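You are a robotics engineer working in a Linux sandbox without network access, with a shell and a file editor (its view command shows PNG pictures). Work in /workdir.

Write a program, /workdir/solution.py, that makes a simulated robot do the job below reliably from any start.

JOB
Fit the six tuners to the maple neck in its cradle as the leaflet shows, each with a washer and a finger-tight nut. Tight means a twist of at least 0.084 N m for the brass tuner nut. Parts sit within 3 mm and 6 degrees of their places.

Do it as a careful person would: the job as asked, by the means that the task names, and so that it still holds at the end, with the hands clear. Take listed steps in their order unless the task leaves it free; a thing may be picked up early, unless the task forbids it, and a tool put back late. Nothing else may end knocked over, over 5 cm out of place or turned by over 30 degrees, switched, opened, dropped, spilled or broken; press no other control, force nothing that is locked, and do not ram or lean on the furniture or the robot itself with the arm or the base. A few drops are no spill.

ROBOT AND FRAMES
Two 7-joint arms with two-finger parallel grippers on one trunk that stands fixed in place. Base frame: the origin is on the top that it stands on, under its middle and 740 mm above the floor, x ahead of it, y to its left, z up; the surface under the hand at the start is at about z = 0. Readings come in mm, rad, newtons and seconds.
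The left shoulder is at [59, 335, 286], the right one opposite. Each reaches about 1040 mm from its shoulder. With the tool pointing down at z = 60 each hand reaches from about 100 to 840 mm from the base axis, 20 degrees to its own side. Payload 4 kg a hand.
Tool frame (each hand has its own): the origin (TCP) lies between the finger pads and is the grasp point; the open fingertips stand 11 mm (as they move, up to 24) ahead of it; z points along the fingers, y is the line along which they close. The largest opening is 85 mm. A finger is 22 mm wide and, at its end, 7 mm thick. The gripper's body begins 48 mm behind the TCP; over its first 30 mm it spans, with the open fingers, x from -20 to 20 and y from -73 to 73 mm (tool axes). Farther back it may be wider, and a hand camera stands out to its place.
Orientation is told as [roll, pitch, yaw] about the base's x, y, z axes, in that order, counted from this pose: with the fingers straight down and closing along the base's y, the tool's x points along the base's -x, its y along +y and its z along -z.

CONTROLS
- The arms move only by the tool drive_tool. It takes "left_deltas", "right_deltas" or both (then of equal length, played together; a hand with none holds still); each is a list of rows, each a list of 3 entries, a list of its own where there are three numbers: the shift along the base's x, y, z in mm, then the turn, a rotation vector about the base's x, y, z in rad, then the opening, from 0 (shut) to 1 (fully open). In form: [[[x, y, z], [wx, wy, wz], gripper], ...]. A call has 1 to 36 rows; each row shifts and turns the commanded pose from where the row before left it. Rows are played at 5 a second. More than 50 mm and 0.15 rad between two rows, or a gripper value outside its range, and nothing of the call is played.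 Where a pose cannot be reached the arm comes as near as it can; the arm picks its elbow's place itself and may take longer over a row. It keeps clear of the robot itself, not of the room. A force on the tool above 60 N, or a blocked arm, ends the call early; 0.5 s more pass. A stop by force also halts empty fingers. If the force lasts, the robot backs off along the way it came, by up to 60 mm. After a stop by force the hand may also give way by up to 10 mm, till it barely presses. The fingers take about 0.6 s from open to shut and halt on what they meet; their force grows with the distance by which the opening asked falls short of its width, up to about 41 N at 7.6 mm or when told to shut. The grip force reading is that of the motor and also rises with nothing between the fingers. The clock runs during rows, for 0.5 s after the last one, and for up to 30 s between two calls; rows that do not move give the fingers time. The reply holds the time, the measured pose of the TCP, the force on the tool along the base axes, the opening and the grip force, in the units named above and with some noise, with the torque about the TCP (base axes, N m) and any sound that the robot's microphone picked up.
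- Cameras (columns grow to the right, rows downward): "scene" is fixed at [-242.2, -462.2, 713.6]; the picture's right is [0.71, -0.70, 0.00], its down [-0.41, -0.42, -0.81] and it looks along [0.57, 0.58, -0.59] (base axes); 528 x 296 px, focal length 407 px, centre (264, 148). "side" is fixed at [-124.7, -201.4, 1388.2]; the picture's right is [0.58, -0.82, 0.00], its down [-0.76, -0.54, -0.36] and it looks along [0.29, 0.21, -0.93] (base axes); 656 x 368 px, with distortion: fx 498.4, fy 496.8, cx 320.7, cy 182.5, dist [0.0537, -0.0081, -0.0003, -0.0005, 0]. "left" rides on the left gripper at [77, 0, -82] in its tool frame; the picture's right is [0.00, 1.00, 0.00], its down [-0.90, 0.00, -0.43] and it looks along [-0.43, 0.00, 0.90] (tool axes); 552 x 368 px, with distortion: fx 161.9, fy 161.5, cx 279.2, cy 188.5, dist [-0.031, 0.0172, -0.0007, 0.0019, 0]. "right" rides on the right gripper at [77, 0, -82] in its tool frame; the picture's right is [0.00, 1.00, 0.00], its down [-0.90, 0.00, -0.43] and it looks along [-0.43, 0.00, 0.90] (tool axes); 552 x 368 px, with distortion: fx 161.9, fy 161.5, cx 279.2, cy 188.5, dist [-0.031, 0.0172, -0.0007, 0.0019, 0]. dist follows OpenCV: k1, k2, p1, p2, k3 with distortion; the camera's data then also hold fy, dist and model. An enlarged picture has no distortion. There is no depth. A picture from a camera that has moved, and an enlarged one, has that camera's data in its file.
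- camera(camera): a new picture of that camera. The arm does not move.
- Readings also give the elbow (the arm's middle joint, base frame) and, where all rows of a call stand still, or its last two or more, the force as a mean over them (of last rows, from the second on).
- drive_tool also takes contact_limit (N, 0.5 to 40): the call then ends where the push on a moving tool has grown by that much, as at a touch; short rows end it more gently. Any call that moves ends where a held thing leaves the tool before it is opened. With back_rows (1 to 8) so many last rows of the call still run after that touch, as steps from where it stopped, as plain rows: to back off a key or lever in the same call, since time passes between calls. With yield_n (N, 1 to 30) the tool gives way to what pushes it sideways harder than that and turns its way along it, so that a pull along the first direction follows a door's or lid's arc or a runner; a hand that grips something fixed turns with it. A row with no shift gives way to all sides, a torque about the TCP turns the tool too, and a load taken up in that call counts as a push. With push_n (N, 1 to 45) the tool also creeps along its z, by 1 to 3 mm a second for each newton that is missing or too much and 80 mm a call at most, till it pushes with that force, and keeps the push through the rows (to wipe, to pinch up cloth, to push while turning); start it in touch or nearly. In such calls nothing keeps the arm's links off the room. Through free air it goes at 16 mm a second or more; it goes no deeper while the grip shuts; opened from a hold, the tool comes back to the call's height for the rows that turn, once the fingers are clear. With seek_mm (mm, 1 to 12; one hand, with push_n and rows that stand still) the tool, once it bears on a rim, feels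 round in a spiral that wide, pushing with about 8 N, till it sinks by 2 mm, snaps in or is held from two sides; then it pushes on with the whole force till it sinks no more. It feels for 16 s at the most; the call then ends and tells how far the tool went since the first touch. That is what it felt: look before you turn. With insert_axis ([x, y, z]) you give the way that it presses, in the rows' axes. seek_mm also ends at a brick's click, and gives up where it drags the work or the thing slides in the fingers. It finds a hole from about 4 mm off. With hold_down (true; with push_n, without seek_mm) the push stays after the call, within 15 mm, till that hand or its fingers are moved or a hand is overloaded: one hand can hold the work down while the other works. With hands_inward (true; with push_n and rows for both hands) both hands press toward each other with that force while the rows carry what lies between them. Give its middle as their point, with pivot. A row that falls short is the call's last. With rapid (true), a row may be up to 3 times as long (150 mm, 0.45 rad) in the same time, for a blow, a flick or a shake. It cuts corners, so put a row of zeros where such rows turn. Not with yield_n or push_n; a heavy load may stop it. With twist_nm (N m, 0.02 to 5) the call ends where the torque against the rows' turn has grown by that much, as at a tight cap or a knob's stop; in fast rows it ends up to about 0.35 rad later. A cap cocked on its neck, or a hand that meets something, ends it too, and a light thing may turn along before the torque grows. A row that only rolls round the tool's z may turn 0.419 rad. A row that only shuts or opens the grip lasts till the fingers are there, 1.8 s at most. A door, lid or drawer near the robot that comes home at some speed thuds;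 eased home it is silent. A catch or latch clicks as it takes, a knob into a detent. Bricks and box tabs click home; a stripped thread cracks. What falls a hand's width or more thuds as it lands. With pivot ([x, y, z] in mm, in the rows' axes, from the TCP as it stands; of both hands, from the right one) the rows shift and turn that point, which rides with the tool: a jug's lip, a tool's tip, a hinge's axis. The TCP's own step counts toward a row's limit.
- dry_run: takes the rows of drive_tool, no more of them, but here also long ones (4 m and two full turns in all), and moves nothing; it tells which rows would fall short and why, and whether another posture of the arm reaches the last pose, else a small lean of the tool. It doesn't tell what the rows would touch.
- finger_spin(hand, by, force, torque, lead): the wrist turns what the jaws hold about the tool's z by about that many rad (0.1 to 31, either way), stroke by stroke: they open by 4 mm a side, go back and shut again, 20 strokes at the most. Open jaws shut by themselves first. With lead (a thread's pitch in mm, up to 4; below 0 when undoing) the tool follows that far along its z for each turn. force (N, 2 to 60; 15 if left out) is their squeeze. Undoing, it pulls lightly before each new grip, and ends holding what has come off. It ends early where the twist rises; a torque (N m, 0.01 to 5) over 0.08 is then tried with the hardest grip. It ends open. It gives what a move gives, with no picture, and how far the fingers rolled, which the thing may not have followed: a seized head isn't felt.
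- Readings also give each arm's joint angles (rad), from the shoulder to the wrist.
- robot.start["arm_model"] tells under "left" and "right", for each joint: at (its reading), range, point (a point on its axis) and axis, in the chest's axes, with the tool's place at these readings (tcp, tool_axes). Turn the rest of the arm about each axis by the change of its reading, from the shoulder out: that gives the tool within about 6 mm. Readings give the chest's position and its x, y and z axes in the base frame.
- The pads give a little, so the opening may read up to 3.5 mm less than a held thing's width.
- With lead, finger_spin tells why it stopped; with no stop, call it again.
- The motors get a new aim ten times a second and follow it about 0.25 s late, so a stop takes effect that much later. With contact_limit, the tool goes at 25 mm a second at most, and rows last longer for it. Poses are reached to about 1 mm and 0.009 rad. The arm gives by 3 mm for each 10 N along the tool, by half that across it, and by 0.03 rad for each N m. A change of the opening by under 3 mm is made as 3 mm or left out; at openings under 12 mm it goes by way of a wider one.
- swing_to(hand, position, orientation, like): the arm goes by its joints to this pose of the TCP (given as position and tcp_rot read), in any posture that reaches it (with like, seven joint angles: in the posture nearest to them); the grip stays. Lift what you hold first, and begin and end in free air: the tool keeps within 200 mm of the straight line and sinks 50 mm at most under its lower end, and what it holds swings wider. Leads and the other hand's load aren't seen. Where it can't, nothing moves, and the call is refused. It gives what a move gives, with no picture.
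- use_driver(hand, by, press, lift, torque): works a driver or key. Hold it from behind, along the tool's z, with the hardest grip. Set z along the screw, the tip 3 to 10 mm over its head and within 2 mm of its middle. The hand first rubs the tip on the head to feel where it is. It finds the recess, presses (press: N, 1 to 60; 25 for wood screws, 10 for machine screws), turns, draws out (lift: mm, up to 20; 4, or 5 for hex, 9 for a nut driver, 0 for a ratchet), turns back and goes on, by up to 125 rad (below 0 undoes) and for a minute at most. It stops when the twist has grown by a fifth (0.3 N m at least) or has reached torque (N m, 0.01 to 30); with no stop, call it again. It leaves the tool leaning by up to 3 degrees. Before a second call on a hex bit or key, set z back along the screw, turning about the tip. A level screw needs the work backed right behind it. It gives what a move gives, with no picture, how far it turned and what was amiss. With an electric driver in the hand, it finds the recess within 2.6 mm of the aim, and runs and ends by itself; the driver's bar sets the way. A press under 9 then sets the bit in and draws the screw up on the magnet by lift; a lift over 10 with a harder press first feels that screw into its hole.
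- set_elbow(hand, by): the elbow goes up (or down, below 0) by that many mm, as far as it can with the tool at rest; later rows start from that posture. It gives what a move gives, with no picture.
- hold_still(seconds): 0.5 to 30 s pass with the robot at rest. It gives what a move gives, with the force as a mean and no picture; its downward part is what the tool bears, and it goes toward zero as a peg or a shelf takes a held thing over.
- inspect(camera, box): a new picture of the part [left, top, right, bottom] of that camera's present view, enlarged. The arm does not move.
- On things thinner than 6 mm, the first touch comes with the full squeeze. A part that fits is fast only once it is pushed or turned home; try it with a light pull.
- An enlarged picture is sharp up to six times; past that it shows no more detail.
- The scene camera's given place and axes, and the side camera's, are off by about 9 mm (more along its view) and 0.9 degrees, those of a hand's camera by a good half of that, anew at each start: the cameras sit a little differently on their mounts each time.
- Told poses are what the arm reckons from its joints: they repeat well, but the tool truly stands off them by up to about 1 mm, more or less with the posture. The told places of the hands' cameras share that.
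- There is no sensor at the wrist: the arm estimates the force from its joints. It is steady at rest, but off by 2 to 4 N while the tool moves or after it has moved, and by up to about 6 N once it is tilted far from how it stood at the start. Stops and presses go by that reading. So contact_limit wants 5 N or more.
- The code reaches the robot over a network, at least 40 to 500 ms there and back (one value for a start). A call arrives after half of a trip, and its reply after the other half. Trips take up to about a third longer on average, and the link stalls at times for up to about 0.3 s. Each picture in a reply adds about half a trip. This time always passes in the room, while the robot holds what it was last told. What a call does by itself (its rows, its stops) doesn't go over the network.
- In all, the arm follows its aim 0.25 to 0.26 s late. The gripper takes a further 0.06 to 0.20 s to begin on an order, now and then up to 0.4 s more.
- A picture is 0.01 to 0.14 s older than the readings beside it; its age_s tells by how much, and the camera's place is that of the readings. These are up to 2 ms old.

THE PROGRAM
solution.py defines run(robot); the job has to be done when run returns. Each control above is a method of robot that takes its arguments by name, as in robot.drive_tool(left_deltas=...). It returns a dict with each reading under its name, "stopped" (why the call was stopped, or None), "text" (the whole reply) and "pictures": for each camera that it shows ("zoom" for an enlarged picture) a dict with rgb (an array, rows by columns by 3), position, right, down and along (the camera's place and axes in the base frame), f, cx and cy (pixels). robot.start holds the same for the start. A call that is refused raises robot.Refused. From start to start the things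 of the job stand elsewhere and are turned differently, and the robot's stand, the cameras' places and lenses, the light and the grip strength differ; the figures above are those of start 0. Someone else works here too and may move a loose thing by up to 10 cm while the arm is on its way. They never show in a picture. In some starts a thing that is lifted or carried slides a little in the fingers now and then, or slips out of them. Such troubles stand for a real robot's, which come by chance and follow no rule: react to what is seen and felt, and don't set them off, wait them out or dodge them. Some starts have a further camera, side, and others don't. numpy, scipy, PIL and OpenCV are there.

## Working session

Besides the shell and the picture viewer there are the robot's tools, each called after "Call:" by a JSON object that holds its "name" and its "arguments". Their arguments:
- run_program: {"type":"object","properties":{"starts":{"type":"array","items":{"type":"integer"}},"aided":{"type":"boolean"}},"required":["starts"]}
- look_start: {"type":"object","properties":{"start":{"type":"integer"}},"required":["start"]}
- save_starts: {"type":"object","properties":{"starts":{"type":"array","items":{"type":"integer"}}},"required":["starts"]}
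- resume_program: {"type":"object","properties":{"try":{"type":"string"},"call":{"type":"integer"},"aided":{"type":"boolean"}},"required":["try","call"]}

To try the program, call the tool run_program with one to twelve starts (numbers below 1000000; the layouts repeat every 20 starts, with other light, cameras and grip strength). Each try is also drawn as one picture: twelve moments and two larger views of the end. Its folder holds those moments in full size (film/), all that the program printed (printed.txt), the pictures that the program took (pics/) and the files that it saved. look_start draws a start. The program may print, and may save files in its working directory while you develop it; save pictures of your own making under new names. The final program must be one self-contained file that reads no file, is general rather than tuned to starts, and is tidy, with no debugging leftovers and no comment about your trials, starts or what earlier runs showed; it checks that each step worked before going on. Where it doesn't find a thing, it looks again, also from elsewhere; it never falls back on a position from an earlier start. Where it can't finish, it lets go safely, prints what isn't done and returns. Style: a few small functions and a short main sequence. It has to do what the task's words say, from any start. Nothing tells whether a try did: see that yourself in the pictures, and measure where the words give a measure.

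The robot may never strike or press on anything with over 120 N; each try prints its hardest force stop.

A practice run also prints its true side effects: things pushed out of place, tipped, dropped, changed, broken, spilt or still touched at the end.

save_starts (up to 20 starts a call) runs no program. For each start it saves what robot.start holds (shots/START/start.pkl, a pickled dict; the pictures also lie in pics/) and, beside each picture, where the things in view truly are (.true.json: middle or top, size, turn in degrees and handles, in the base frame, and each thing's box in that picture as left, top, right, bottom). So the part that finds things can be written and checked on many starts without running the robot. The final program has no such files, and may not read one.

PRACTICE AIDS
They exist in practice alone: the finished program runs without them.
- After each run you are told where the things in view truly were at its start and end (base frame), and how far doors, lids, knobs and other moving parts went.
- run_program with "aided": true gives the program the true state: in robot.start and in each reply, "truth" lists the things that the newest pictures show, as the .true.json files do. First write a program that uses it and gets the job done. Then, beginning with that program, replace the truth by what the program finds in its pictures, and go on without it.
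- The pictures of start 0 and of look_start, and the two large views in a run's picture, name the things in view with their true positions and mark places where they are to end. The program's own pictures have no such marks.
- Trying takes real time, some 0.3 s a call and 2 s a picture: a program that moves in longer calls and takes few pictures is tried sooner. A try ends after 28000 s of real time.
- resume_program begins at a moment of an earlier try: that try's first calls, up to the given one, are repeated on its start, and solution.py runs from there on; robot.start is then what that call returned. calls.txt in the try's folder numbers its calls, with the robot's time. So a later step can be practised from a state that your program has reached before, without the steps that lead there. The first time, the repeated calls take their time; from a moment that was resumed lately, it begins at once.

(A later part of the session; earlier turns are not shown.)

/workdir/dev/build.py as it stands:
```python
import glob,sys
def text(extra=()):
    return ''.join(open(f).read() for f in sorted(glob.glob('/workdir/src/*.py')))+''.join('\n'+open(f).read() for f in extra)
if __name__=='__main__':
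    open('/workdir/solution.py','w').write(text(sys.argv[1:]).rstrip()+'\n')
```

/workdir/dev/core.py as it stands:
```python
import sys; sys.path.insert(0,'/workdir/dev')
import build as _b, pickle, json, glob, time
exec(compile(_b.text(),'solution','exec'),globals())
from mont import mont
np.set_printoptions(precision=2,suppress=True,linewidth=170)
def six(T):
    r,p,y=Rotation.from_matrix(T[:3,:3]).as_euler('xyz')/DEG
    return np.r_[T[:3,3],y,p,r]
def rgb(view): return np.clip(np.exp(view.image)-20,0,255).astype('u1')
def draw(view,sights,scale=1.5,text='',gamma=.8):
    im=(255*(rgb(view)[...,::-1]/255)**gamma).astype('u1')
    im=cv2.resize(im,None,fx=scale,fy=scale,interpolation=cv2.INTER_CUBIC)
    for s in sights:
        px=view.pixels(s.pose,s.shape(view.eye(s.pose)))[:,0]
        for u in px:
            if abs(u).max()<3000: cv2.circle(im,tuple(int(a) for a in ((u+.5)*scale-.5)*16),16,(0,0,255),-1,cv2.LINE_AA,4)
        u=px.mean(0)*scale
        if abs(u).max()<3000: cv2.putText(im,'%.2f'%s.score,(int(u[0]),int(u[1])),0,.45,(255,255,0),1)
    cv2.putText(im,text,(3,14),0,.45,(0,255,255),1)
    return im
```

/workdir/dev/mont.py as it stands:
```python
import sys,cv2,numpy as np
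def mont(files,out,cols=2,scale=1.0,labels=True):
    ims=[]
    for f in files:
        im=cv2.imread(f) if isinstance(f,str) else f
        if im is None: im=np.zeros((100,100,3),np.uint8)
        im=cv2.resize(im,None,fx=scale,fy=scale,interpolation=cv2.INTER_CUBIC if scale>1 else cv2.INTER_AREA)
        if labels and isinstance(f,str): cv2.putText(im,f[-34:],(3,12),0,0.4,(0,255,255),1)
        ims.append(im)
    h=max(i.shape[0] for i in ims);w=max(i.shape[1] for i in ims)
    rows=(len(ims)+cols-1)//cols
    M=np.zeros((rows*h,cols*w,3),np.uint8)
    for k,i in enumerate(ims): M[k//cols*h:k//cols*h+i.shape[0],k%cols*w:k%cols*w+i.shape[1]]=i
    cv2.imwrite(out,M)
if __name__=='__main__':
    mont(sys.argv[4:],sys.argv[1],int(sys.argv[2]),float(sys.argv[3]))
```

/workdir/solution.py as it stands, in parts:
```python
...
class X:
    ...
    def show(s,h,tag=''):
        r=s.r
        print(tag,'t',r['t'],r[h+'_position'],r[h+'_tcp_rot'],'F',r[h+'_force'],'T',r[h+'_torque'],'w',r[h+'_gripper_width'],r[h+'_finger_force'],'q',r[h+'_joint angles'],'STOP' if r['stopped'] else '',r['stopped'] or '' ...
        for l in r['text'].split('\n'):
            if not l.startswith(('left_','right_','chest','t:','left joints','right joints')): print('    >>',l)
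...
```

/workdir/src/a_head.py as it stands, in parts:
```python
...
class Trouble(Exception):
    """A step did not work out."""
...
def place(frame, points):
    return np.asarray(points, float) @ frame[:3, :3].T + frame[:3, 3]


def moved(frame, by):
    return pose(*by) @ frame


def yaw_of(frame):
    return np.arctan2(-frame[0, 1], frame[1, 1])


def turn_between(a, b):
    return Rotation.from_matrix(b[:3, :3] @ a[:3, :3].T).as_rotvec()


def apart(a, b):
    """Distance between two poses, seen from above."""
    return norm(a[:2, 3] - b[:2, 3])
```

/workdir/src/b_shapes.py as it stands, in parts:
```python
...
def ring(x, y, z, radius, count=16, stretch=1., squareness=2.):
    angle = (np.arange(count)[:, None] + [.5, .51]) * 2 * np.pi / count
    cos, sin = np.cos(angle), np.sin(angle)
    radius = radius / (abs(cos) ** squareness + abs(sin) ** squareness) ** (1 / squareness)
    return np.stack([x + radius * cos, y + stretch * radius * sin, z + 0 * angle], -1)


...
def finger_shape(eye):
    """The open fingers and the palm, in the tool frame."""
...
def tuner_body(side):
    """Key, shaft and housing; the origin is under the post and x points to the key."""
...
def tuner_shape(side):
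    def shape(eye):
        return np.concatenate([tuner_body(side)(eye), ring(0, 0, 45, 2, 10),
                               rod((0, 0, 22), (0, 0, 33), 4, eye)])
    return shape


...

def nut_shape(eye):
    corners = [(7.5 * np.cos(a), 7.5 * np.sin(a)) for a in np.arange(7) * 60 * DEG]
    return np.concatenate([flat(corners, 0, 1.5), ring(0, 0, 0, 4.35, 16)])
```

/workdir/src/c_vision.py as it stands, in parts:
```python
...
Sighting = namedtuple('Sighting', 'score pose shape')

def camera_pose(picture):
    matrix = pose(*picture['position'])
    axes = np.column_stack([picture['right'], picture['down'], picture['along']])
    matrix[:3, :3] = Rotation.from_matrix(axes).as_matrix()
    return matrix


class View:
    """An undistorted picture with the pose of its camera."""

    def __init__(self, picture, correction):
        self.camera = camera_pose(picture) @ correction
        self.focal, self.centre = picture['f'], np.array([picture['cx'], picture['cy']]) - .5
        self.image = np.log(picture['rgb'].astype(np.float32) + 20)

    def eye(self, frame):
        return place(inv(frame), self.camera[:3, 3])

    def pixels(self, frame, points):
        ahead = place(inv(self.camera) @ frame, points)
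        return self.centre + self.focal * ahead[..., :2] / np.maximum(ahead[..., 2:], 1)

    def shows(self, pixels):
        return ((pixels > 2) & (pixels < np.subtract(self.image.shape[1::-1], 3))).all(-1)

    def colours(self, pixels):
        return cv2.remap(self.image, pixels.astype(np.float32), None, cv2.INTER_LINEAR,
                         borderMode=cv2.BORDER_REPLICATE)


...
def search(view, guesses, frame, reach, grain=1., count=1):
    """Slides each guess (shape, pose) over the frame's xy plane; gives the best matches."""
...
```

View /workdir/view/a.png

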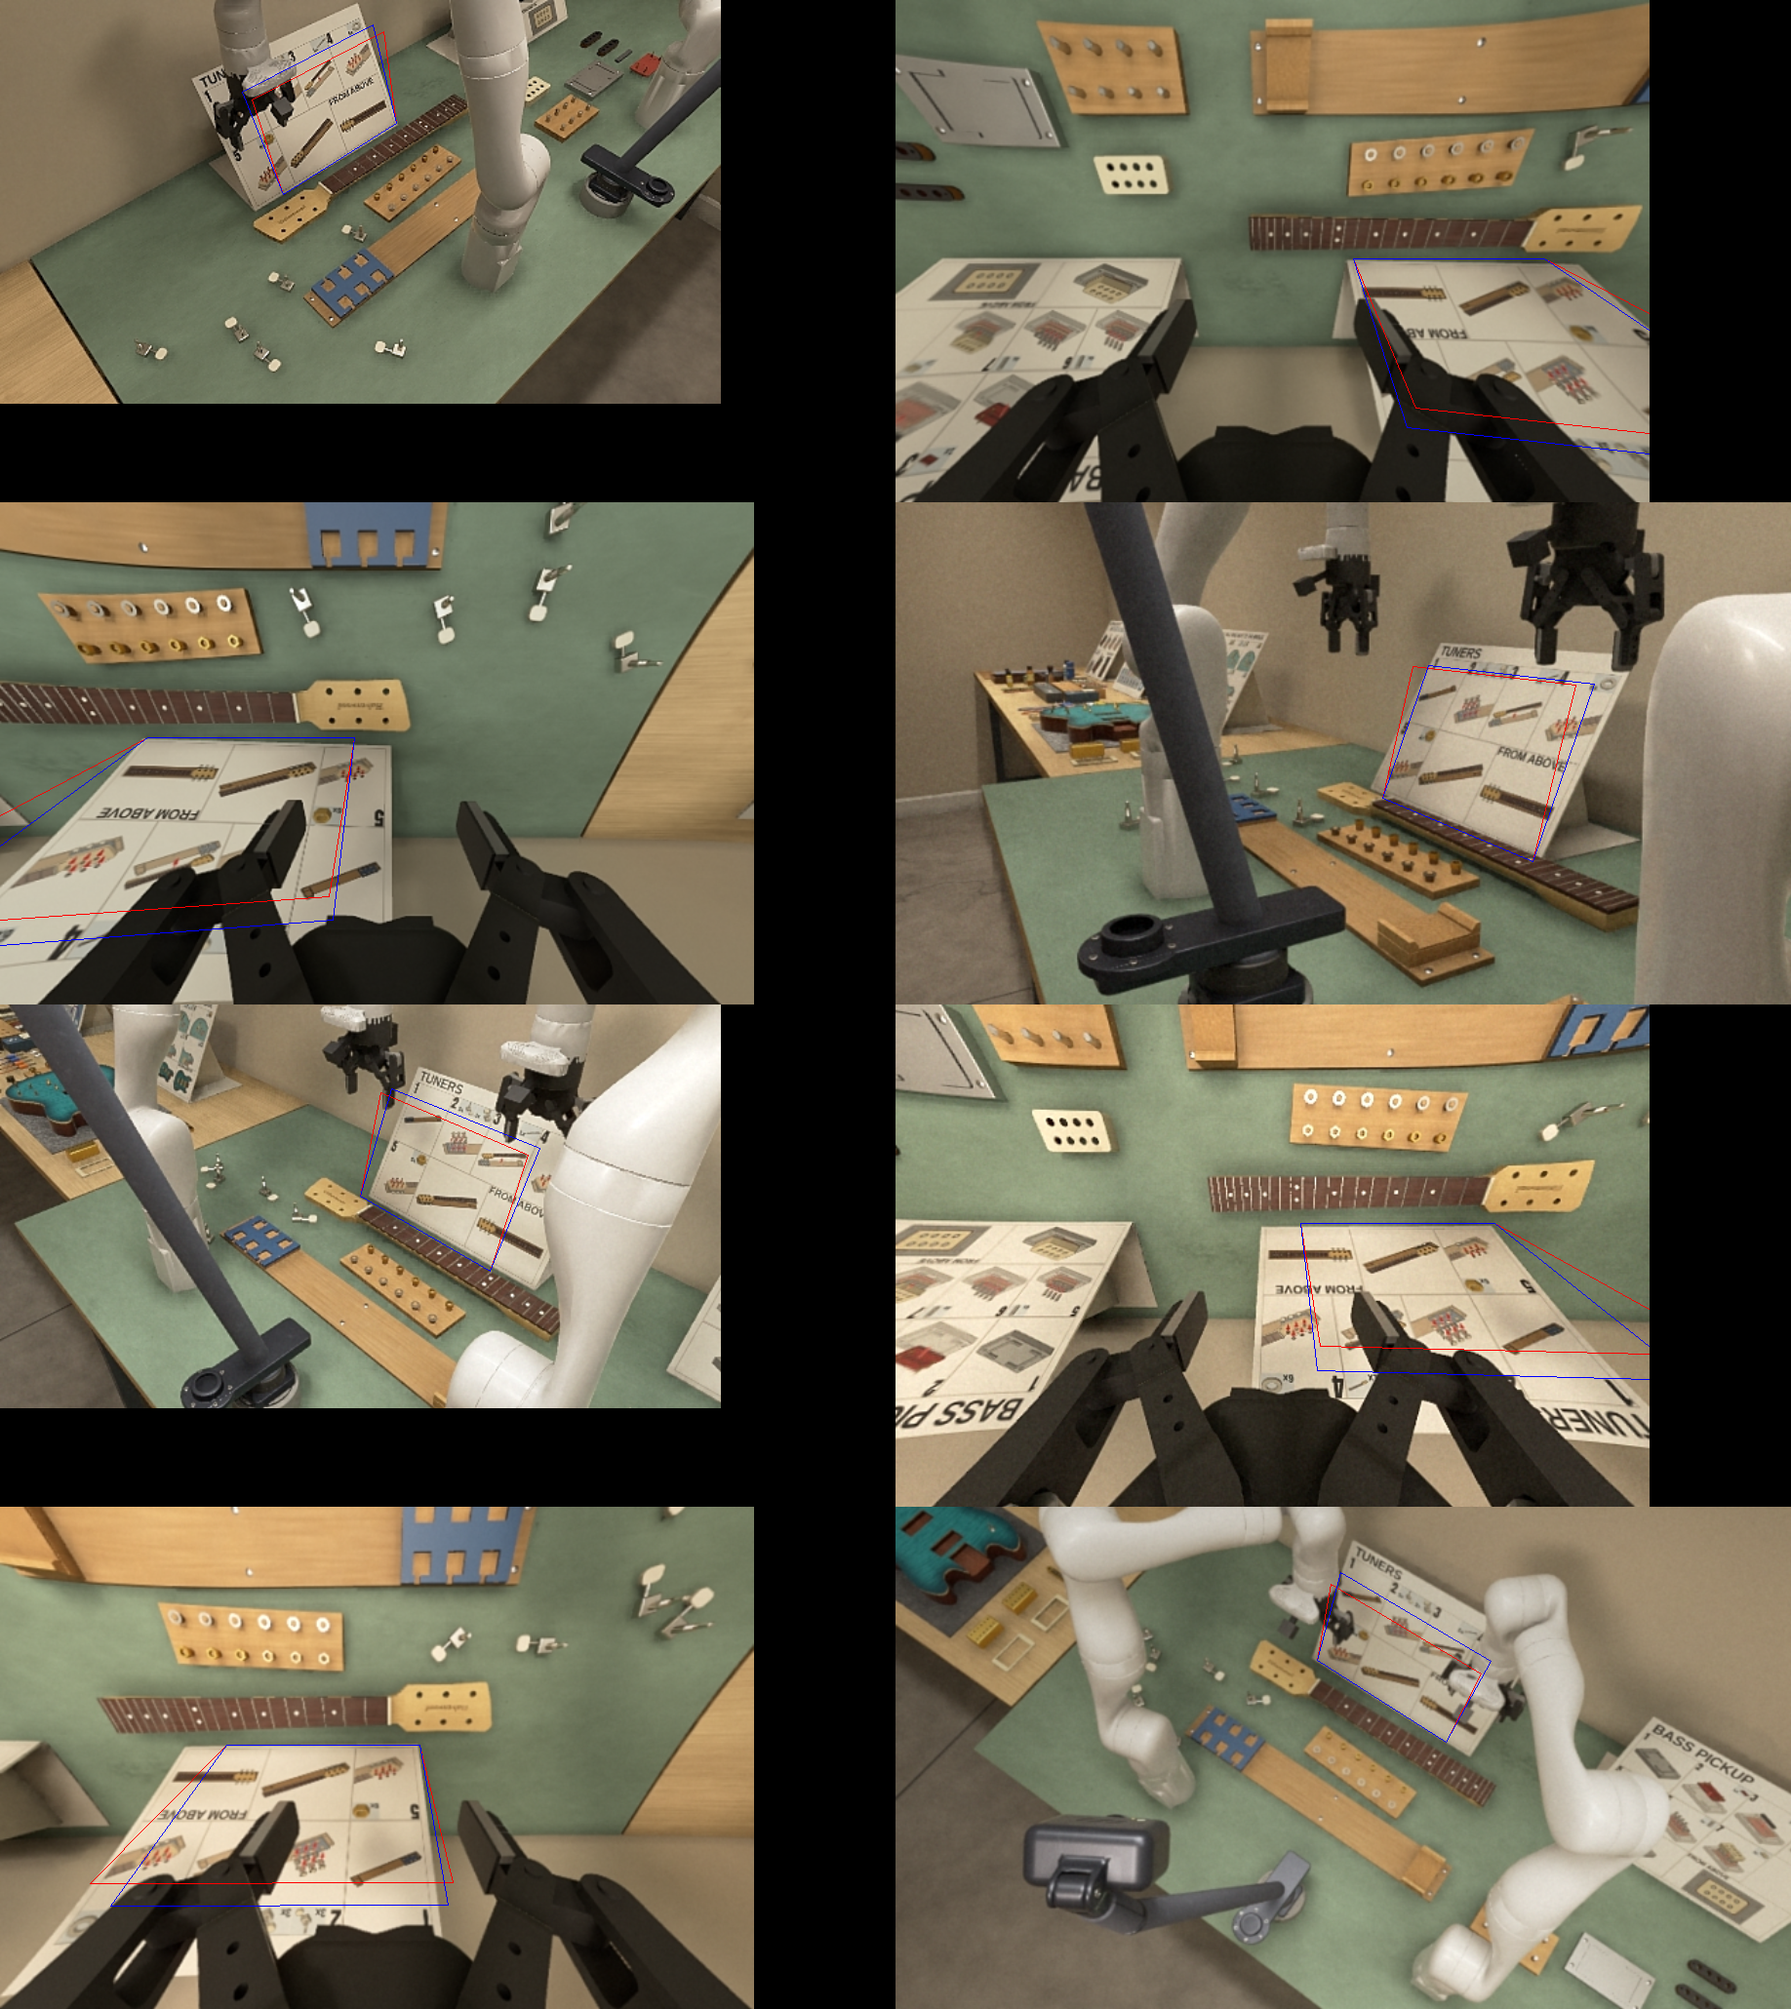

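```bash
cd /workdir && python3 - <<'E'
s=open('src/c_vision.py').read()
a=s.index('class View:'); b=s.index('    def eye(')
s=s[:a]+'''class View:
    """An undistorted picture with the pose of its camera."""

    def __init__(self, picture, camera):
        self.camera = camera
        self.focal, self.centre = picture['f'], np.array([picture['cx'], picture['cy']]) - .5
        self.image = np.log(picture['rgb'].astype(np.float32) + 20)
        self.free = np.pad(np.ones(np.subtract(self.image.shape[:2], 6), np.uint8), 3)

    def hide(self, frame, *spans):
        """Leaves out what lies behind a box."""
        corners = self.pixels(frame, list(itertools.product(*spans))).astype(np.int32)
        cv2.fillConvexPoly(self.free, cv2.convexHull(corners), 0)

'''+s[b:]
s=s.replace('''        return ((pixels > 2) & (pixels < np.subtract(self.image.shape[1::-1], 3))).all(-1)
''','''        cells = np.clip(pixels, 0, np.subtract(self.free.shape[::-1], 1)).astype(int)
        return self.free[cells[..., 1], cells[..., 0]] > 0
''')
open('src/c_vision.py','w').write(s)
s=open('src/b_shapes.py').read()
s=s.replace('''def nut_shape(eye):''','''def rack_shape(eye):
    """The six washers and six nuts on their pegs; the origin is amid them."""
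    pegs = itertools.product(((-21, 0, 8), (21, 4.4, 6.9)), range(-100, 101, 40))
    return np.concatenate([ring(x, y, z, radius, 10) for (x, z, rim), y in pegs for radius in (rim, 4.35)])


def nut_shape(eye):''')
open('src/b_shapes.py','w').write(s)
E
cat > src/d_arm.py <<'E'

# ---------------------------------------------------------------- the arms

FULL = 85.      # widest opening
TIP = 24.       # the fingertips lie this far ahead of the TCP at narrow openings
WRIST = 310.    # the wrist joint lies this far behind the TCP
CRUISE = 112.   # a TCP this high clears everything on the mat
FLIP = pose(pitch=np.pi)
HEADINGS = np.arange(24) * 15 * DEG
HULL = np.array([  # balls round the hand: x, y, z, radius
    (0, 0, -15, 18), (0, 30, -45, 24), (0, -30, -45, 24), (0, 0, -90, 45), (84, 0, -92, 32),
    (35, 0, -165, 55), (0, 0, -230, 50), (0, 0, -300, 55)], float)


def tool(tip, heading, tilt=0.):
    """The pose with the fingertips at tip. The camera looks along heading; tilt leans the wrist that way."""
    return pose(*tip, heading, tilt) @ FLIP @ pose(z=-TIP)


def tilt_of(frame):
    upright = pose(yaw=-yaw_of(frame)) @ frame
    return np.arctan2(-upright[0, 2], -upright[2, 2])


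def straight(a, b, stride=40.):
    shift, turn = b[:3, 3] - a[:3, 3], turn_between(a, b)
    count = int(max(norm(shift) / stride, norm(turn) / .13)) + 1
    path = []
    for share in np.arange(1, count + 1) / count:
        path.append(moved(a, share * shift))
        path[-1][:3, :3] = Rotation.from_rotvec(share * turn).as_matrix() @ a[:3, :3]
    return path


class Arm:
    """One arm with its gripper and its camera."""

    def __init__(self, bench, side):
        self.bench, self.side, start = bench, side, bench.robot.start
        joints = start['arm_model'][side]['point']
        self.shoulder = np.add(start['chest position'], [*joints[0][:2], joints[1][2]])
        self.lens = start['pictures'][side]
        self.mount = inv(self.pose) @ camera_pose(self.lens)
        self.aim, self.opening = self.pose, FULL
        self.outward = np.sign(self.shoulder[1])

    def reading(self, name):
        return self.bench.readings[f'{self.side}_{name}']

    @property
    def pose(self):
        return pose(*self.reading('position'), *self.reading('tcp_rot')[::-1]) @ FLIP

    @property
    def width(self):
        return self.reading('gripper_width')

    def rows(self, path):
        return [[list(b[:3, 3] - a[:3, 3]), list(turn_between(a, b)), self.opening / FULL]
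                for a, b in zip([self.aim] + path, path)]

    def polar(self, frame):
        """The wrist's distance and bearing from the foot, the height, the heading off that bearing, the tilt."""
        x, y, _ = place(frame, (0, 0, -WRIST)) - self.shoulder
        bearing = np.arctan2(y, x)
        return np.array([np.hypot(x, y), bearing, frame[2, 3],
                         (yaw_of(frame) - bearing) % (2 * np.pi), tilt_of(frame)])

    def unpolar(self, distance, bearing, height, heading, tilt):
        frame = pose(yaw=bearing + heading, pitch=tilt) @ FLIP
        wrist = self.shoulder[:2] + distance * np.array([np.cos(bearing), np.sin(bearing)])
        return moved(frame, (*wrist + WRIST * frame[:2, 2], height))

    def strain(self, frame):
        """By how many mm a pose is out of reach or too near to something; 0 if it is fine."""
        distance, _, _, heading, _ = self.polar(frame)
        reach = norm(place(frame, (0, 0, -WRIST)) - self.shoulder)
        twisted = 100 * (abs(heading - np.pi) - 165 * DEG)
        gaps = self.bench.gaps(place(frame, HULL[:, :3])) - HULL[:, 3]
        return sum(max(0, over) for over in (252 - reach, reach - 720, 170 - distance, twisted, -gaps.min()))

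    def arc(self, a, b, height, bulge):
        """A way from a to b that goes round the arm's foot, at height or above."""
        a, b = (self.polar(moved(end, UP * max(0, height - end[2, 3]))) for end in (a, b))
        half = min(abs(b[1] - a[1]) / 2, 1.3)
        for count in itertools.count(1):
            path = []
            for share in np.linspace(0, 1, count + 1):
                at = a + share * (b - a)
                chord = at[0] * np.cos(half) / np.cos((2 * share - 1) * half)
                at[0] = max(chord, min(a[0], b[0], 260)) + bulge * np.sin(np.pi * share)
                path.append(self.unpolar(*at))
            if all(norm((v - u)[:3, 3]) < 45 and norm(turn_between(u, v)) < .14 for u, v in zip(path, path[1:])):
                return path

    def travel(self, goal, height=CRUISE):
        """Goes up, over everything and down to goal."""
        ways = [self.arc(self.aim, goal, max(height, z), bulge) for z in (0, 200, 280) for bulge in (0, 90)]
        way = min(ways, key=lambda way: max(map(self.strain, way)))
        self.drive(straight(self.aim, way[0]) + way[1:] + straight(way[-1], goal))
        self.arrive(goal)

    def move(self, goal, stride=40.):
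        self.drive(straight(self.aim, goal, stride))
        self.arrive(goal)

    def arrive(self, goal):
        """Makes up for a small lag; a large one means that the arm was held up."""
        miss = norm((goal - self.pose)[:3, 3])
        if miss > 12:
            raise Trouble(f'the {self.side} hand did not get to its place')
        if miss > 1.3:
            self.aim = self.pose
            self.drive(straight(self.aim, goal))

    def drive(self, path, **options):
        return self.bench.drive({self: path}, **options)

    def grip(self, opening):
        self.opening = opening
        self.drive([self.aim])

    def view(self, point, size):
        """An enlarged picture that shows size mm round point."""
        camera, lens = self.pose @ self.mount, self.lens
        ahead = place(inv(camera), point)
        frame = np.array(lens['rgb'].shape[1::-1])
        half = np.clip(lens['f'] * size / 2 / ahead[2] / frame[1], 1 / 12, 1 / 2) * frame
        middle = np.clip(lens['f'] * ahead[:2] / ahead[2] + (lens['cx'], lens['cy']), half, frame - half)
        view = View(self.picture([*middle - half, *middle + half]), camera)
        gap = self.width / 2
        tip = TIP - 56.5 + np.sqrt(56.5 ** 2 - (gap - 5.5) ** 2)
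        for side in (-1, 1):
            view.hide(self.pose, (-11.5, 11.5), (side * (gap - .3), side * (gap + 7.5)), (tip - 3, tip - 38))
            view.hide(self.pose, (-9, 9), (side * gap, side * (gap + 14)), (tip - 11, tip - 45))
            view.hide(self.pose, (-14, 14), (side * (gap - 3), side * 70), (tip - 42, -70))
        view.hide(self.pose, (-20, 20), (-70, 70), (-48, -70))
        return view

    def picture(self, box):
        return self.bench.robot.inspect(camera=self.side, box=[int(b) for b in box])['pictures']['zoom']

    def calibrate(self):
        """Finds how the camera truly sits, from the look of the open fingers."""
        x, y = self.lens['cx'], self.lens['cy']
        view = View(self.picture([x - 135, y - 1, x + 135, y + 179]), np.eye(4))
        to_camera = inv(self.mount)

        def shape(eye):
            return place(to_camera, finger_shape(eye))

        starts = [search(view, [(shape, pose(z=z))], pose(z=95), 14, .7)[0] for z in range(-24, 26, 2)]
        best = max((fit(view, shape, start.pose, np.array([4, 4, 4, .012, .012, .012]), 2)
                    for start in sorted(starts, key=score_of)[-6:]), key=score_of)
        if best.score > .75:
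            self.mount = self.mount @ inv(best.pose)
        return best.score > .75

    def park(self, distance=330.):
        self.travel(self.unpolar(distance, self.outward * 65 * DEG, 230, np.pi, 0))

E
cat > src/e_bench.py <<'E'

# ---------------------------------------------------------------- the bench

COLUMN = 58.  # radius of an arm's column, with room to spare


class Bench:
    """The robot and what it has found out about the things in front of it."""

    def __init__(self, robot):
        self.robot, self.readings = robot, robot.start
        self.left, self.right = self.arms = Arm(self, 'left'), Arm(self, 'right')
        self.nest = self.neck = self.rack = None
        self.loose, self.seated = [], {}
        self.leaflet = 420., np.inf  # where its foot is, and how far it runs to the left

    def gaps(self, points):
        """The distance from each point to the nearest thing that the hand must not touch."""
        x, y, z = points.T
        foot, end = self.leaflet
        gaps = [z - 22, foot + 160 - x, np.hypot(np.maximum(foot + .38 * z - x, 0), np.maximum(y - end, 0))]
        for arm in self.arms:
            gaps.append(np.hypot(norm(points[:, :2] - arm.shoulder[:2], axis=1),
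                                 np.maximum(z - arm.shoulder[2], 0)) - COLUMN)
        for tuner in [found.pose for found in self.loose] + list(self.seated.values()):
            gaps.append(np.hypot(norm(points[:, :2] - tuner[:2, 3], axis=1), np.maximum(z - tuner[2, 3] - 45, 0)))
        return np.min(gaps, 0)

    def drive(self, paths, **options):
        """Plays a path for each arm; gives the reason if that ended early."""
        for first in range(0, len(next(iter(paths.values()))), 36):
            rows = {f'{arm.side}_deltas': arm.rows(path[first:first + 36]) for arm, path in paths.items()}
            self.readings = self.robot.drive_tool(**rows, **options)
            for arm, path in paths.items():
                arm.aim = path[first:first + 36][-1]
                if self.readings['stopped'] or norm((arm.aim - arm.pose)[:3, 3]) > 5:
                    arm.aim = arm.pose
            if self.readings['stopped']:
                return self.readings['stopped']

    def use(self, arm):
        """Takes the other arm out of the way."""
        for other in self.arms:
            if other is not arm and other.outward * other.polar(other.aim)[1] < 60 * DEG:
                other.park()
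        return arm


def cheapest(options, cost):
    """The first of the options with the least cost, or None if all are out of the question."""
    least, best = min(((cost(option), option) for option in options), key=lambda pair: pair[0])
    return best if least < 1000 else None


def look(arm, point, height, size, heading=None):
    """Takes a picture of point from about straight above, with the TCP at height."""
    def over(heading, tilt):
        frame = tool((0, 0, 0), heading, tilt)
        frame[2, 3] = height
        eye = (frame @ arm.mount)[:3, 3]
        return moved(frame, (*(point - eye - frame[:3, 2] * (point - eye)[2] / frame[2, 2])[:2], 0))

    def cost(frame):
        turn = abs(arm.polar(frame) - arm.polar(arm.aim))[3] if heading is None else -np.cos(yaw_of(frame) - heading)
        return 20 * arm.strain(frame) + 200 * abs(tilt_of(frame)) + 30 * turn

    frame = cheapest([over(h, t * DEG) for h in HEADINGS for t in (0, -15, 15, -30, 30)], cost)
    if frame is None:
        raise Trouble('a place on the mat cannot be looked at')
    arm.bench.use(arm).travel(frame)
    return arm.view(point, size)

E
cat > src/f_find.py <<'E'

# ---------------------------------------------------------------- finding things

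ON_MAT = np.array([3, 3, 0, .1, 0, 0])
TREBLE, BASS = 1, -1  # the side of the post that the shaft lies on
BODIES = {tuner_body(side): side for side in (TREBLE, BASS)}
TUNERS = {side: tuner_shape(side) for side in (TREBLE, BASS)}
CELLS = [np.array([x, y, 7.]) for x in range(-20, 600, 130) for y in range(-130, 1000, 130)]


def turned(shape, frame, degrees):
    return [(shape, frame @ pose(yaw=angle * DEG)) for angle in degrees]


def find(view, shape, frame, reach, degrees, spread=ON_MAT, grain=1.):
    """The best match for a flat shape within reach of frame, turned by one of the degrees."""
    found = search(view, turned(shape, frame, degrees), frame, reach, grain)
    return fit(view, shape, found[0].pose, spread) if found else Sighting(0, frame, shape)


def find_tuners(view, point, reach, count=1):
    """Upright tuners within reach of point."""
    frame = pose(*point[:2], 7)
    guesses = [(body, guess @ pose(-18, 0, -7)) for body in BODIES
               for _, guess in turned(body, frame, range(0, 360, 6))]
    found = [fit(view, TUNERS[BODIES[match.shape]], match.pose, ON_MAT)
             for match in search(view, guesses, frame, reach, 1. if reach < 50 else 1.3, count) if match.score > .36]
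    return sorted(found, key=score_of, reverse=True)


def sweep(arm, start, again=0):
    """Looks the mat over, outward from start; yields each cell with a picture of it."""
    cells = [cell for cell in CELLS if 70 < norm((cell - arm.shoulder)[:2]) < 720]
    while cells:
        first = min(cells, key=lambda cell: norm(cell[:2] - start[:2]))
        near = [cell for cell in cells if norm(cell - first) < 200]
        view = look(arm, (first + 2 * np.mean(near, 0)) / 3, 275, 400, None if not again else again * 2.)
        for cell in list(cells):
            corners = view.pixels(pose(*cell), list(itertools.product((-70, 70), (-70, 70), [0])))
            if cell is first or view.shows(corners).all():
                cells = [other for other in cells if other is not cell]
                yield cell, view


def better(old, new, least):
    return new if new.score > (old.score if old else least) else old


def survey(bench):
    """Finds the nest, the neck, the rack and the tuners."""
    nest = neck = rack = None
    for again in range(3):
        for cell, view in sweep(bench.left, np.array([250., 400.]), again):
            nest = better(nest, find(view, nest_shape, pose(*cell[:2], 20), 95, range(-12, 13, 3), grain=1.3), .5)
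            neck = better(neck, find(view, head_shape, pose(*cell[:2], 14.5), 95, range(-30, 31, 3), grain=1.3), .5)
            rack = better(rack, find(view, rack_shape, pose(*cell[:2], 21.6), 95, range(-14, 15), grain=1.3), .4)
            note_tuners(bench, find_tuners(view, cell, 95, 3))
            if nest and neck and rack and len(bench.loose) >= 6:
                bench.nest, bench.neck, bench.rack = nest.pose, neck.pose, rack.pose
                bench.leaflet = neck.pose[0, 3] + 58, nest.pose[1, 3] + 70
                return
    raise Trouble('the cradle, the neck, the rack or a tuner is not to be seen')


def note_tuners(bench, sightings):
    for new in sightings:
        twins = [old for old in bench.loose if apart(old.pose @ pose(18), new.pose @ pose(18)) < 22]
        if new.score > max([.45] + [old.score for old in twins]):
            bench.loose = [old for old in bench.loose if not any(old is twin for twin in twins)] + [new]

E
python3 - <<'E'
s=open('/workdir/src/c_vision.py').read()
s=s.replace('''def camera_pose(''','''def score_of(sighting):
    return sighting.score


def camera_pose(''')
open('/workdir/src/c_vision.py','w').write(s)
E
cat > dev/hooks.py <<'E'
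# ---- dev hooks
import pickle, time
np.set_printoptions(precision=2,suppress=True,linewidth=170)
LOG=[]
def six(T):
    r,p,y=Rotation.from_matrix(T[:3,:3]).as_euler('xyz')/DEG
    return np.r_[T[:3,3],y,p,r]
def tsix(T): return six(T@FLIP)
class Spy:
    def __init__(s,robot): s.r=robot; s.start=robot.start; s.Refused=robot.Refused; s.n=0; s.calls=[]
    def __getattr__(s,name):
        def call(**kw):
            s.n+=1
            try: r=getattr(s.r,name)(**kw)
            except s.Refused as e: print(f'#{s.n} {name} REFUSED',e); raise
            s.calls.append((name,kw,r))
            extra=[l for l in r['text'].split('\n') if not l.startswith(('left_','right_','chest','t:','left joints','right joints'))]
            if name!='inspect' and (extra or r['stopped'] or VERBOSE):
                hs=[h for h in('left','right') if h+'_deltas' in kw or kw.get('hand')==h] or ['left','right']
                print(f'#{s.n} {name}',{k:(len(v) if 'deltas' in k else v) for k,v in kw.items()},'t',r.get('t'),*[(h[0],r[h+'_position'],r[h+'_tcp_rot'],'F',r[h+'_force'],'T',r[h+'_torque'],'w',r[h+'_gripper_width'],r[h+'_finger_force']) for h in hs if h+'_position' in r],'STOP '+r['stopped'] if r['stopped'] else '',extra)
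            return r
        return call
VERBOSE=False
_view=Arm.view
def _v(self,point,size):
    v=_view(self,point,size); v.n=self.bench.robot.n; v.tool=self.pose; v.width=self.width; v.fits=[]; LOG.append(v); return v
Arm.view=_v
_fit=fit
def fit(view,shape,start,spread,*a,**k):
    s=_fit(view,shape,start,spread,*a,**k)
    if hasattr(view,'fits'): view.fits.append((s.score,s.pose,shape(view.eye(s.pose)),shape.__qualname__.split('.')[0],start))
    return s
def dump(spy):
    out=[dict(n=v.n,rgb=np.round(np.exp(v.image)-20).astype('u1'),camera=v.camera,f=v.focal,cx=v.centre[0]+.5,cy=v.centre[1]+.5,free=np.packbits(v.free,1),tool=v.tool,width=v.width,fits=v.fits) for v in LOG]
    pickle.dump(out,open('views.pkl','wb'))
    pickle.dump([(n,k,{a:b for a,b in r.items() if a!='pictures'}) for n,k,r in spy.calls],open('calls.pkl','wb'))
def run(robot):
    spy=Spy(robot); t=time.time()
    try: main(spy)
    except Exception:
        import traceback; print(traceback.format_exc())
    dump(spy); print('real',round(time.time()-t),'calls',spy.n)
E
cat > dev/e1.py <<'E'
def main(robot):
    b=Bench(robot)
    for arm in b.arms[::-1]:
        m=arm.mount; arm.park(); print(arm.side,arm.calibrate(),six(inv(m)@arm.mount),arm.reading('joint angles'))
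    try: survey(b)
    finally:
        for t in b.loose: print('tuner',t.shape is TUNERS[1],'%.2f'%t.score,six(t.pose@pose(18))[:4])
    print('nest',six(b.nest),'neck',six(b.neck),'rack',six(b.rack))
    arm=b.left
    g=arm.unpolar(260,0,60,1.,0)
    print(robot.dry_run(left_deltas=arm.rows([moved(g,UP*100),g]))['text'])
    g=arm.unpolar(160,0,60,.4,0)
    r=robot.dry_run(left_deltas=arm.rows([moved(g,UP*100),g])); print(r['text'],r.keys())
E
cat >> dev/core.py <<'E'
def views(run):
    out=[]
    for d in pickle.load(open(f'/workdir/runs/{run}/views.pkl','rb')):
        v=View(d,d['camera']); v.free=np.unpackbits(d['free'],1)[:,:d['rgb'].shape[1]]; v.n=d['n']; v.tool=d['tool']; v.width=d['width']; v.fits=d['fits']; out.append(v)
    return out
def overlay(v,least=.3,scale=1.):
    S=[Sighting(s,p,(lambda e:lambda eye:e)(e)) for s,p,e,name,st in v.fits if s>least]
    im=draw(v,S,scale,'#%d'%v.n)
    c=cv2.findContours(cv2.resize(v.free,None,fx=scale,fy=scale,interpolation=0),cv2.RETR_LIST,cv2.CHAIN_APPROX_SIMPLE)[0]; cv2.drawContours(im,c,-1,(255,128,0),1)
    return im
E
cat > dev/show.py <<'E'
from core import *
# show.py RUN cols scale least [call numbers or a-b]
run=sys.argv[1]; sel=set()
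for a in sys.argv[5:]:
    sel|=set(range(int(a.split('-')[0]),int(a.split('-')[-1])+1))
mont([overlay(v,float(sys.argv[4]),float(sys.argv[3])) for v in views(run) if not sel or v.n in sel],'/workdir/view/a.png',int(sys.argv[2]),1)
E
python3 dev/build.py dev/hooks.py dev/e1.py && python3 -c "
import ast;ast.parse(open('solution.py').read())"
```

```text
(no output)
```

Call:
{"name": "run_program", "arguments": {"starts": [0,17], "aided": true}}

```text
start 0: the program ran to its end; ended at 31 s after 13 calls; force stops 0; side effects: none; picture: runs/007_start0/film.png
truly, at the start (base frame, mm): fretted maple neck middle [415.0, 75.0, 15.0], turned -89.0 degrees; bass side tuner middle [321.0, 302.0, 22.0], turned -135.0 degrees; tuner washer middle [296.0, 123.0, 21.0], turned -93.0 degrees; bass side tuner middle [321.0, 428.0, 22.0], turned -177.0 degrees; tuner washer middle [294.0, 83.0, 21.0], turned -93.0 degrees; bass side tuner middle [175.0, 526.0, 22.0], turned -33.0 degrees; tuner washer middle [292.0, 43.0, 21.0], turned -93.0 degrees; treble side tuner middle [291.0, 615.0, 22.0], turned -121.0 degrees; tuner washer middle [290.0, 3.0, 21.0], turned -93.0 degrees; treble side tuner middle [264.0, 557.0, 22.0], turned -76.0 degrees; tuner washer middle [288.0, -37.0, 21.0], turned -93.0 degrees; treble side tuner middle [129.0, 399.0, 22.0], turned -150.0 degrees; tuner washer middle [286.0, -77.0, 21.0], turned -93.0 degrees; brass tuner nut middle [338.0, 121.0, 23.0], turned -93.0 degrees; brass tuner nut middle [336.0, 81.0, 23.0], turned -93.0 degrees; brass tuner nut middle [334.0, 41.0, 23.0], turned -93.0 degrees
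truly, at the end (base frame, mm): fretted maple neck middle [415.0, 75.0, 15.0], turned -89.0 degrees; bass side tuner middle [321.0, 302.0, 22.0], turned -135.0 degrees; tuner washer middle [296.0, 123.0, 21.0], turned -93.0 degrees; bass side tuner middle [321.0, 428.0, 22.0], turned -177.0 degrees; tuner washer middle [294.0, 83.0, 21.0], turned -93.0 degrees; bass side tuner middle [175.0, 526.0, 22.0], turned -33.0 degrees; tuner washer middle [292.0, 43.0, 21.0], turned -93.0 degrees; treble side tuner middle [291.0, 615.0, 22.0], turned -121.0 degrees; tuner washer middle [290.0, 3.0, 21.0], turned -93.0 degrees; treble side tuner middle [264.0, 557.0, 22.0], turned -76.0 degrees; tuner washer middle [288.0, -37.0, 21.0], turned -93.0 degrees; treble side tuner middle [129.0, 399.0, 22.0], turned -150.0 degrees; tuner washer middle [286.0, -77.0, 21.0], turned -93.0 degrees; brass tuner nut middle [338.0, 121.0, 23.0], turned -93.0 degrees; brass tuner nut middle [336.0, 81.0, 23.0], turned -93.0 degrees; brass tuner nut middle [334.0, 41.0, 23.0], turned -93.0 degrees
right True [ -0.32   4.69 -12.24  -0.06  -0.32   0.46] [-0.909, 0.143, 0.26, 1.979, -0.04, 1.025, 0.054]
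left True [ 2.01  3.32  0.38  0.19 -0.19  0.19] [-1.082, 0.143, 0.065, 1.965, -0.01, 1.035, 0.016]
tuner True 0.89 [132.19 399.94   0.   121.04]
tuner False 0.45 [157.55 372.49   0.   178.51]
tuner False 0.86 [172.58 526.71   0.    59.31]
tuner True 0.83 [ 262.82  558.77    0.   -167.34]
tuner False 0.90 [324.54 425.67   0.   -88.84]
tuner False 0.86 [323.23 302.91   0.   -44.67]
nest [205.99 293.83  20.     0.02   0.     0.  ] neck [410.44 302.89  14.5    0.95   0.     0.  ] rack [407.93 240.04  21.6    1.49   0.     0.  ]
#12 dry_run {'left_deltas': 2} t None  ['every row is in reach']
every row is in reach
#13 dry_run {'left_deltas': 2} t None  ['left hand would fall short: row 2 (row 2: joint 4 at its end (1 is at the shoulder); short by 94.0 mm and 0.0 rad; no clear posture reaches the last pose from here; it does with the tool turned by [-0.105, 0.244, 0.0] rad about the base axes)']
left hand would fall short: row 2 (row 2: joint 4 at its end (1 is at the shoulder); short by 94.0 mm and 0.0 rad; no clear posture reaches the last pose from here; it does with the tool turned by [-0.105, 0.244, 0.0] rad about the base axes) dict_keys(['stopped', 'text', 'left hand would fall short', 'truth', 'pictures'])
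real 15 calls 13

start 17: the program ran to its end; ended at 31 s after 15 calls; force stops 0; side effects: none; picture: runs/007_start17/film.png
truly, at the start (base frame, mm): fretted maple neck middle [417.0, 298.0, 15.0], turned -90.0 degrees; bass side tuner middle [297.0, 463.0, 22.0], turned -67.0 degrees; tuner washer middle [288.0, 364.0, 21.0], turned -86.0 degrees; bass side tuner middle [305.0, 645.0, 22.0], turned -68.0 degrees; tuner washer middle [290.0, 325.0, 21.0], turned -86.0 degrees; bass side tuner middle [194.0, 759.0, 22.0], turned 104.0 degrees; tuner washer middle [293.0, 285.0, 21.0], turned -86.0 degrees; treble side tuner middle [63.0, 588.0, 22.0], turned 118.0 degrees; tuner washer middle [295.0, 245.0, 21.0], turned -86.0 degrees; treble side tuner middle [278.0, 766.0, 22.0], turned 83.0 degrees; tuner washer middle [298.0, 205.0, 21.0], turned -86.0 degrees; treble side tuner middle [343.0, 901.0, 22.0], turned -64.0 degrees; tuner washer middle [300.0, 165.0, 21.0], turned -86.0 degrees; brass tuner nut middle [329.0, 367.0, 23.0], turned -86.0 degrees; brass tuner nut middle [332.0, 327.0, 23.0], turned -86.0 degrees; brass tuner nut middle [335.0, 287.0, 23.0], turned -86.0 degrees
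truly, at the end (base frame, mm): fretted maple neck middle [417.0, 298.0, 15.0], turned -90.0 degrees; bass side tuner middle [297.0, 463.0, 22.0], turned -67.0 degrees; tuner washer middle [288.0, 364.0, 21.0], turned -86.0 degrees; bass side tuner middle [305.0, 645.0, 22.0], turned -68.0 degrees; tuner washer middle [290.0, 325.0, 21.0], turned -86.0 degrees; bass side tuner middle [194.0, 759.0, 22.0], turned 104.0 degrees; tuner washer middle [293.0, 285.0, 21.0], turned -86.0 degrees; treble side tuner middle [63.0, 588.0, 22.0], turned 118.0 degrees; tuner washer middle [295.0, 245.0, 21.0], turned -86.0 degrees; treble side tuner middle [278.0, 766.0, 22.0], turned 83.0 degrees; tuner washer middle [298.0, 205.0, 21.0], turned -86.0 degrees; treble side tuner middle [343.0, 901.0, 22.0], turned -64.0 degrees; tuner washer middle [300.0, 165.0, 21.0], turned -86.0 degrees; brass tuner nut middle [329.0, 367.0, 23.0], turned -86.0 degrees; brass tuner nut middle [332.0, 327.0, 23.0], turned -86.0 degrees; brass tuner nut middle [335.0, 287.0, 23.0], turned -86.0 degrees
right True [ 2.07 -0.4  -0.44  0.25 -0.11 -0.2 ] [-0.312, 0.194, 0.981, 1.995, -0.19, 1.044, 0.248]
left True [ 0.43  0.4  -6.44 -0.3  -0.24  0.34] [-0.827, 0.145, 0.356, 1.974, -0.059, 1.037, 0.075]
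tuner False 0.87 [296.04 465.5   -0.    23.05]
tuner False 0.51 [181.85 488.69   0.   -95.05]
tuner True 0.50 [230.41 488.33   0.   -82.12]
tuner False 0.57 [ 424.24  186.44    0.   -171.16]
tuner False 0.56 [423.9  128.73   0.     5.94]
tuner False 0.47 [ 424.03  210.24    0.   -174.28]
nest [207.27 543.91  20.    -0.13   0.     0.  ] neck [417.99 525.74  14.5   -0.22   0.     0.  ] rack [313.73 265.16  21.6    3.71   0.     0.  ]
#14 dry_run {'left_deltas': 2} t None  ['every row is in reach']
every row is in reach
#15 dry_run {'left_deltas': 2} t None  ['left hand would fall short: row 2 (row 2: joint 4 at its end (1 is at the shoulder); short by 95.0 mm and 0.0 rad; no clear posture reaches the last pose from here; it does with the tool turned by [-0.105, 0.244, 0.0] rad about the base axes)']
left hand would fall short: row 2 (row 2: joint 4 at its end (1 is at the shoulder); short by 95.0 mm and 0.0 rad; no clear posture reaches the last pose from here; it does with the tool turned by [-0.105, 0.244, 0.0] rad about the base axes) dict_keys(['stopped', 'text', 'left hand would fall short', 'truth', 'pictures'])
real 15 calls 15
```

```bash
cd /workdir && python3 - <<'E'
import sys; sys.path.insert(0,'dev')
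from core import *
ims=[overlay(v,.42) for r in('007_start0','007_start17') for v in views(r)]
mont(ims,'view/a.png',3,1)
for r in('007_start0','007_start17'):
  for v in views(r): print(v.n,[(n[:4],round(s,2)) for s,p,e,n,_ in v.fits if s>.35])
E
```

```text
7 [('nest', np.float64(0.44)), ('tune', np.float64(0.36)), ('tune', np.float64(0.37)), ('tune', np.float64(0.89)), ('tune', np.float64(0.41)), ('nest', np.float64(0.52)), ('tune', np.float64(0.85)), ('tune', np.float64(0.41)), ('tune', np.float64(0.45)), ('tune', np.float64(0.83)), ('tune', np.float64(0.86)), ('tune', np.float64(0.73))]
9 [('head', np.float64(0.5)), ('tune', np.float64(0.9)), ('tune', np.float64(0.7)), ('tune', np.float64(0.59))]
11 [('nest', np.float64(0.85)), ('head', np.float64(0.38)), ('tune', np.float64(0.86)), ('tune', np.float64(0.43)), ('tune', np.float64(0.42)), ('head', np.float64(0.63)), ('rack', np.float64(0.37)), ('head', np.float64(0.88)), ('rack', np.float64(0.4)), ('tune', np.float64(0.86)), ('head', np.float64(0.62)), ('rack', np.float64(0.46))]
7 [('nest', np.float64(0.37)), ('head', np.float64(0.46)), ('rack', np.float64(0.57)), ('tune', np.float64(0.87)), ('nest', np.float64(0.9)), ('tune', np.float64(0.87)), ('tune', np.float64(0.5)), ('tune', np.float64(0.51)), ('head', np.float64(0.93)), ('rack', np.float64(0.37)), ('tune', np.float64(0.87))]
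10 [('head', np.float64(0.65)), ('rack', np.float64(0.64)), ('tune', np.float64(0.73)), ('rack', np.float64(0.39)), ('head', np.float64(0.91)), ('rack', np.float64(0.54))]
13 [('nest', np.float64(0.35)), ('head', np.float64(0.74)), ('rack', np.float64(0.92)), ('nest', np.float64(0.51)), ('head', np.float64(0.74)), ('rack', np.float64(0.62)), ('tune', np.float64(0.57)), ('tune', np.float64(0.56)), ('tune', np.float64(0.56)), ('nest', np.float64(0.55)), ('head', np.float64(0.74)), ('rack', np.float64(0.92)), ('tune', np.float64(0.55)), ('tune', np.float64(0.56)), ('tune', np.float64(0.47))]
```

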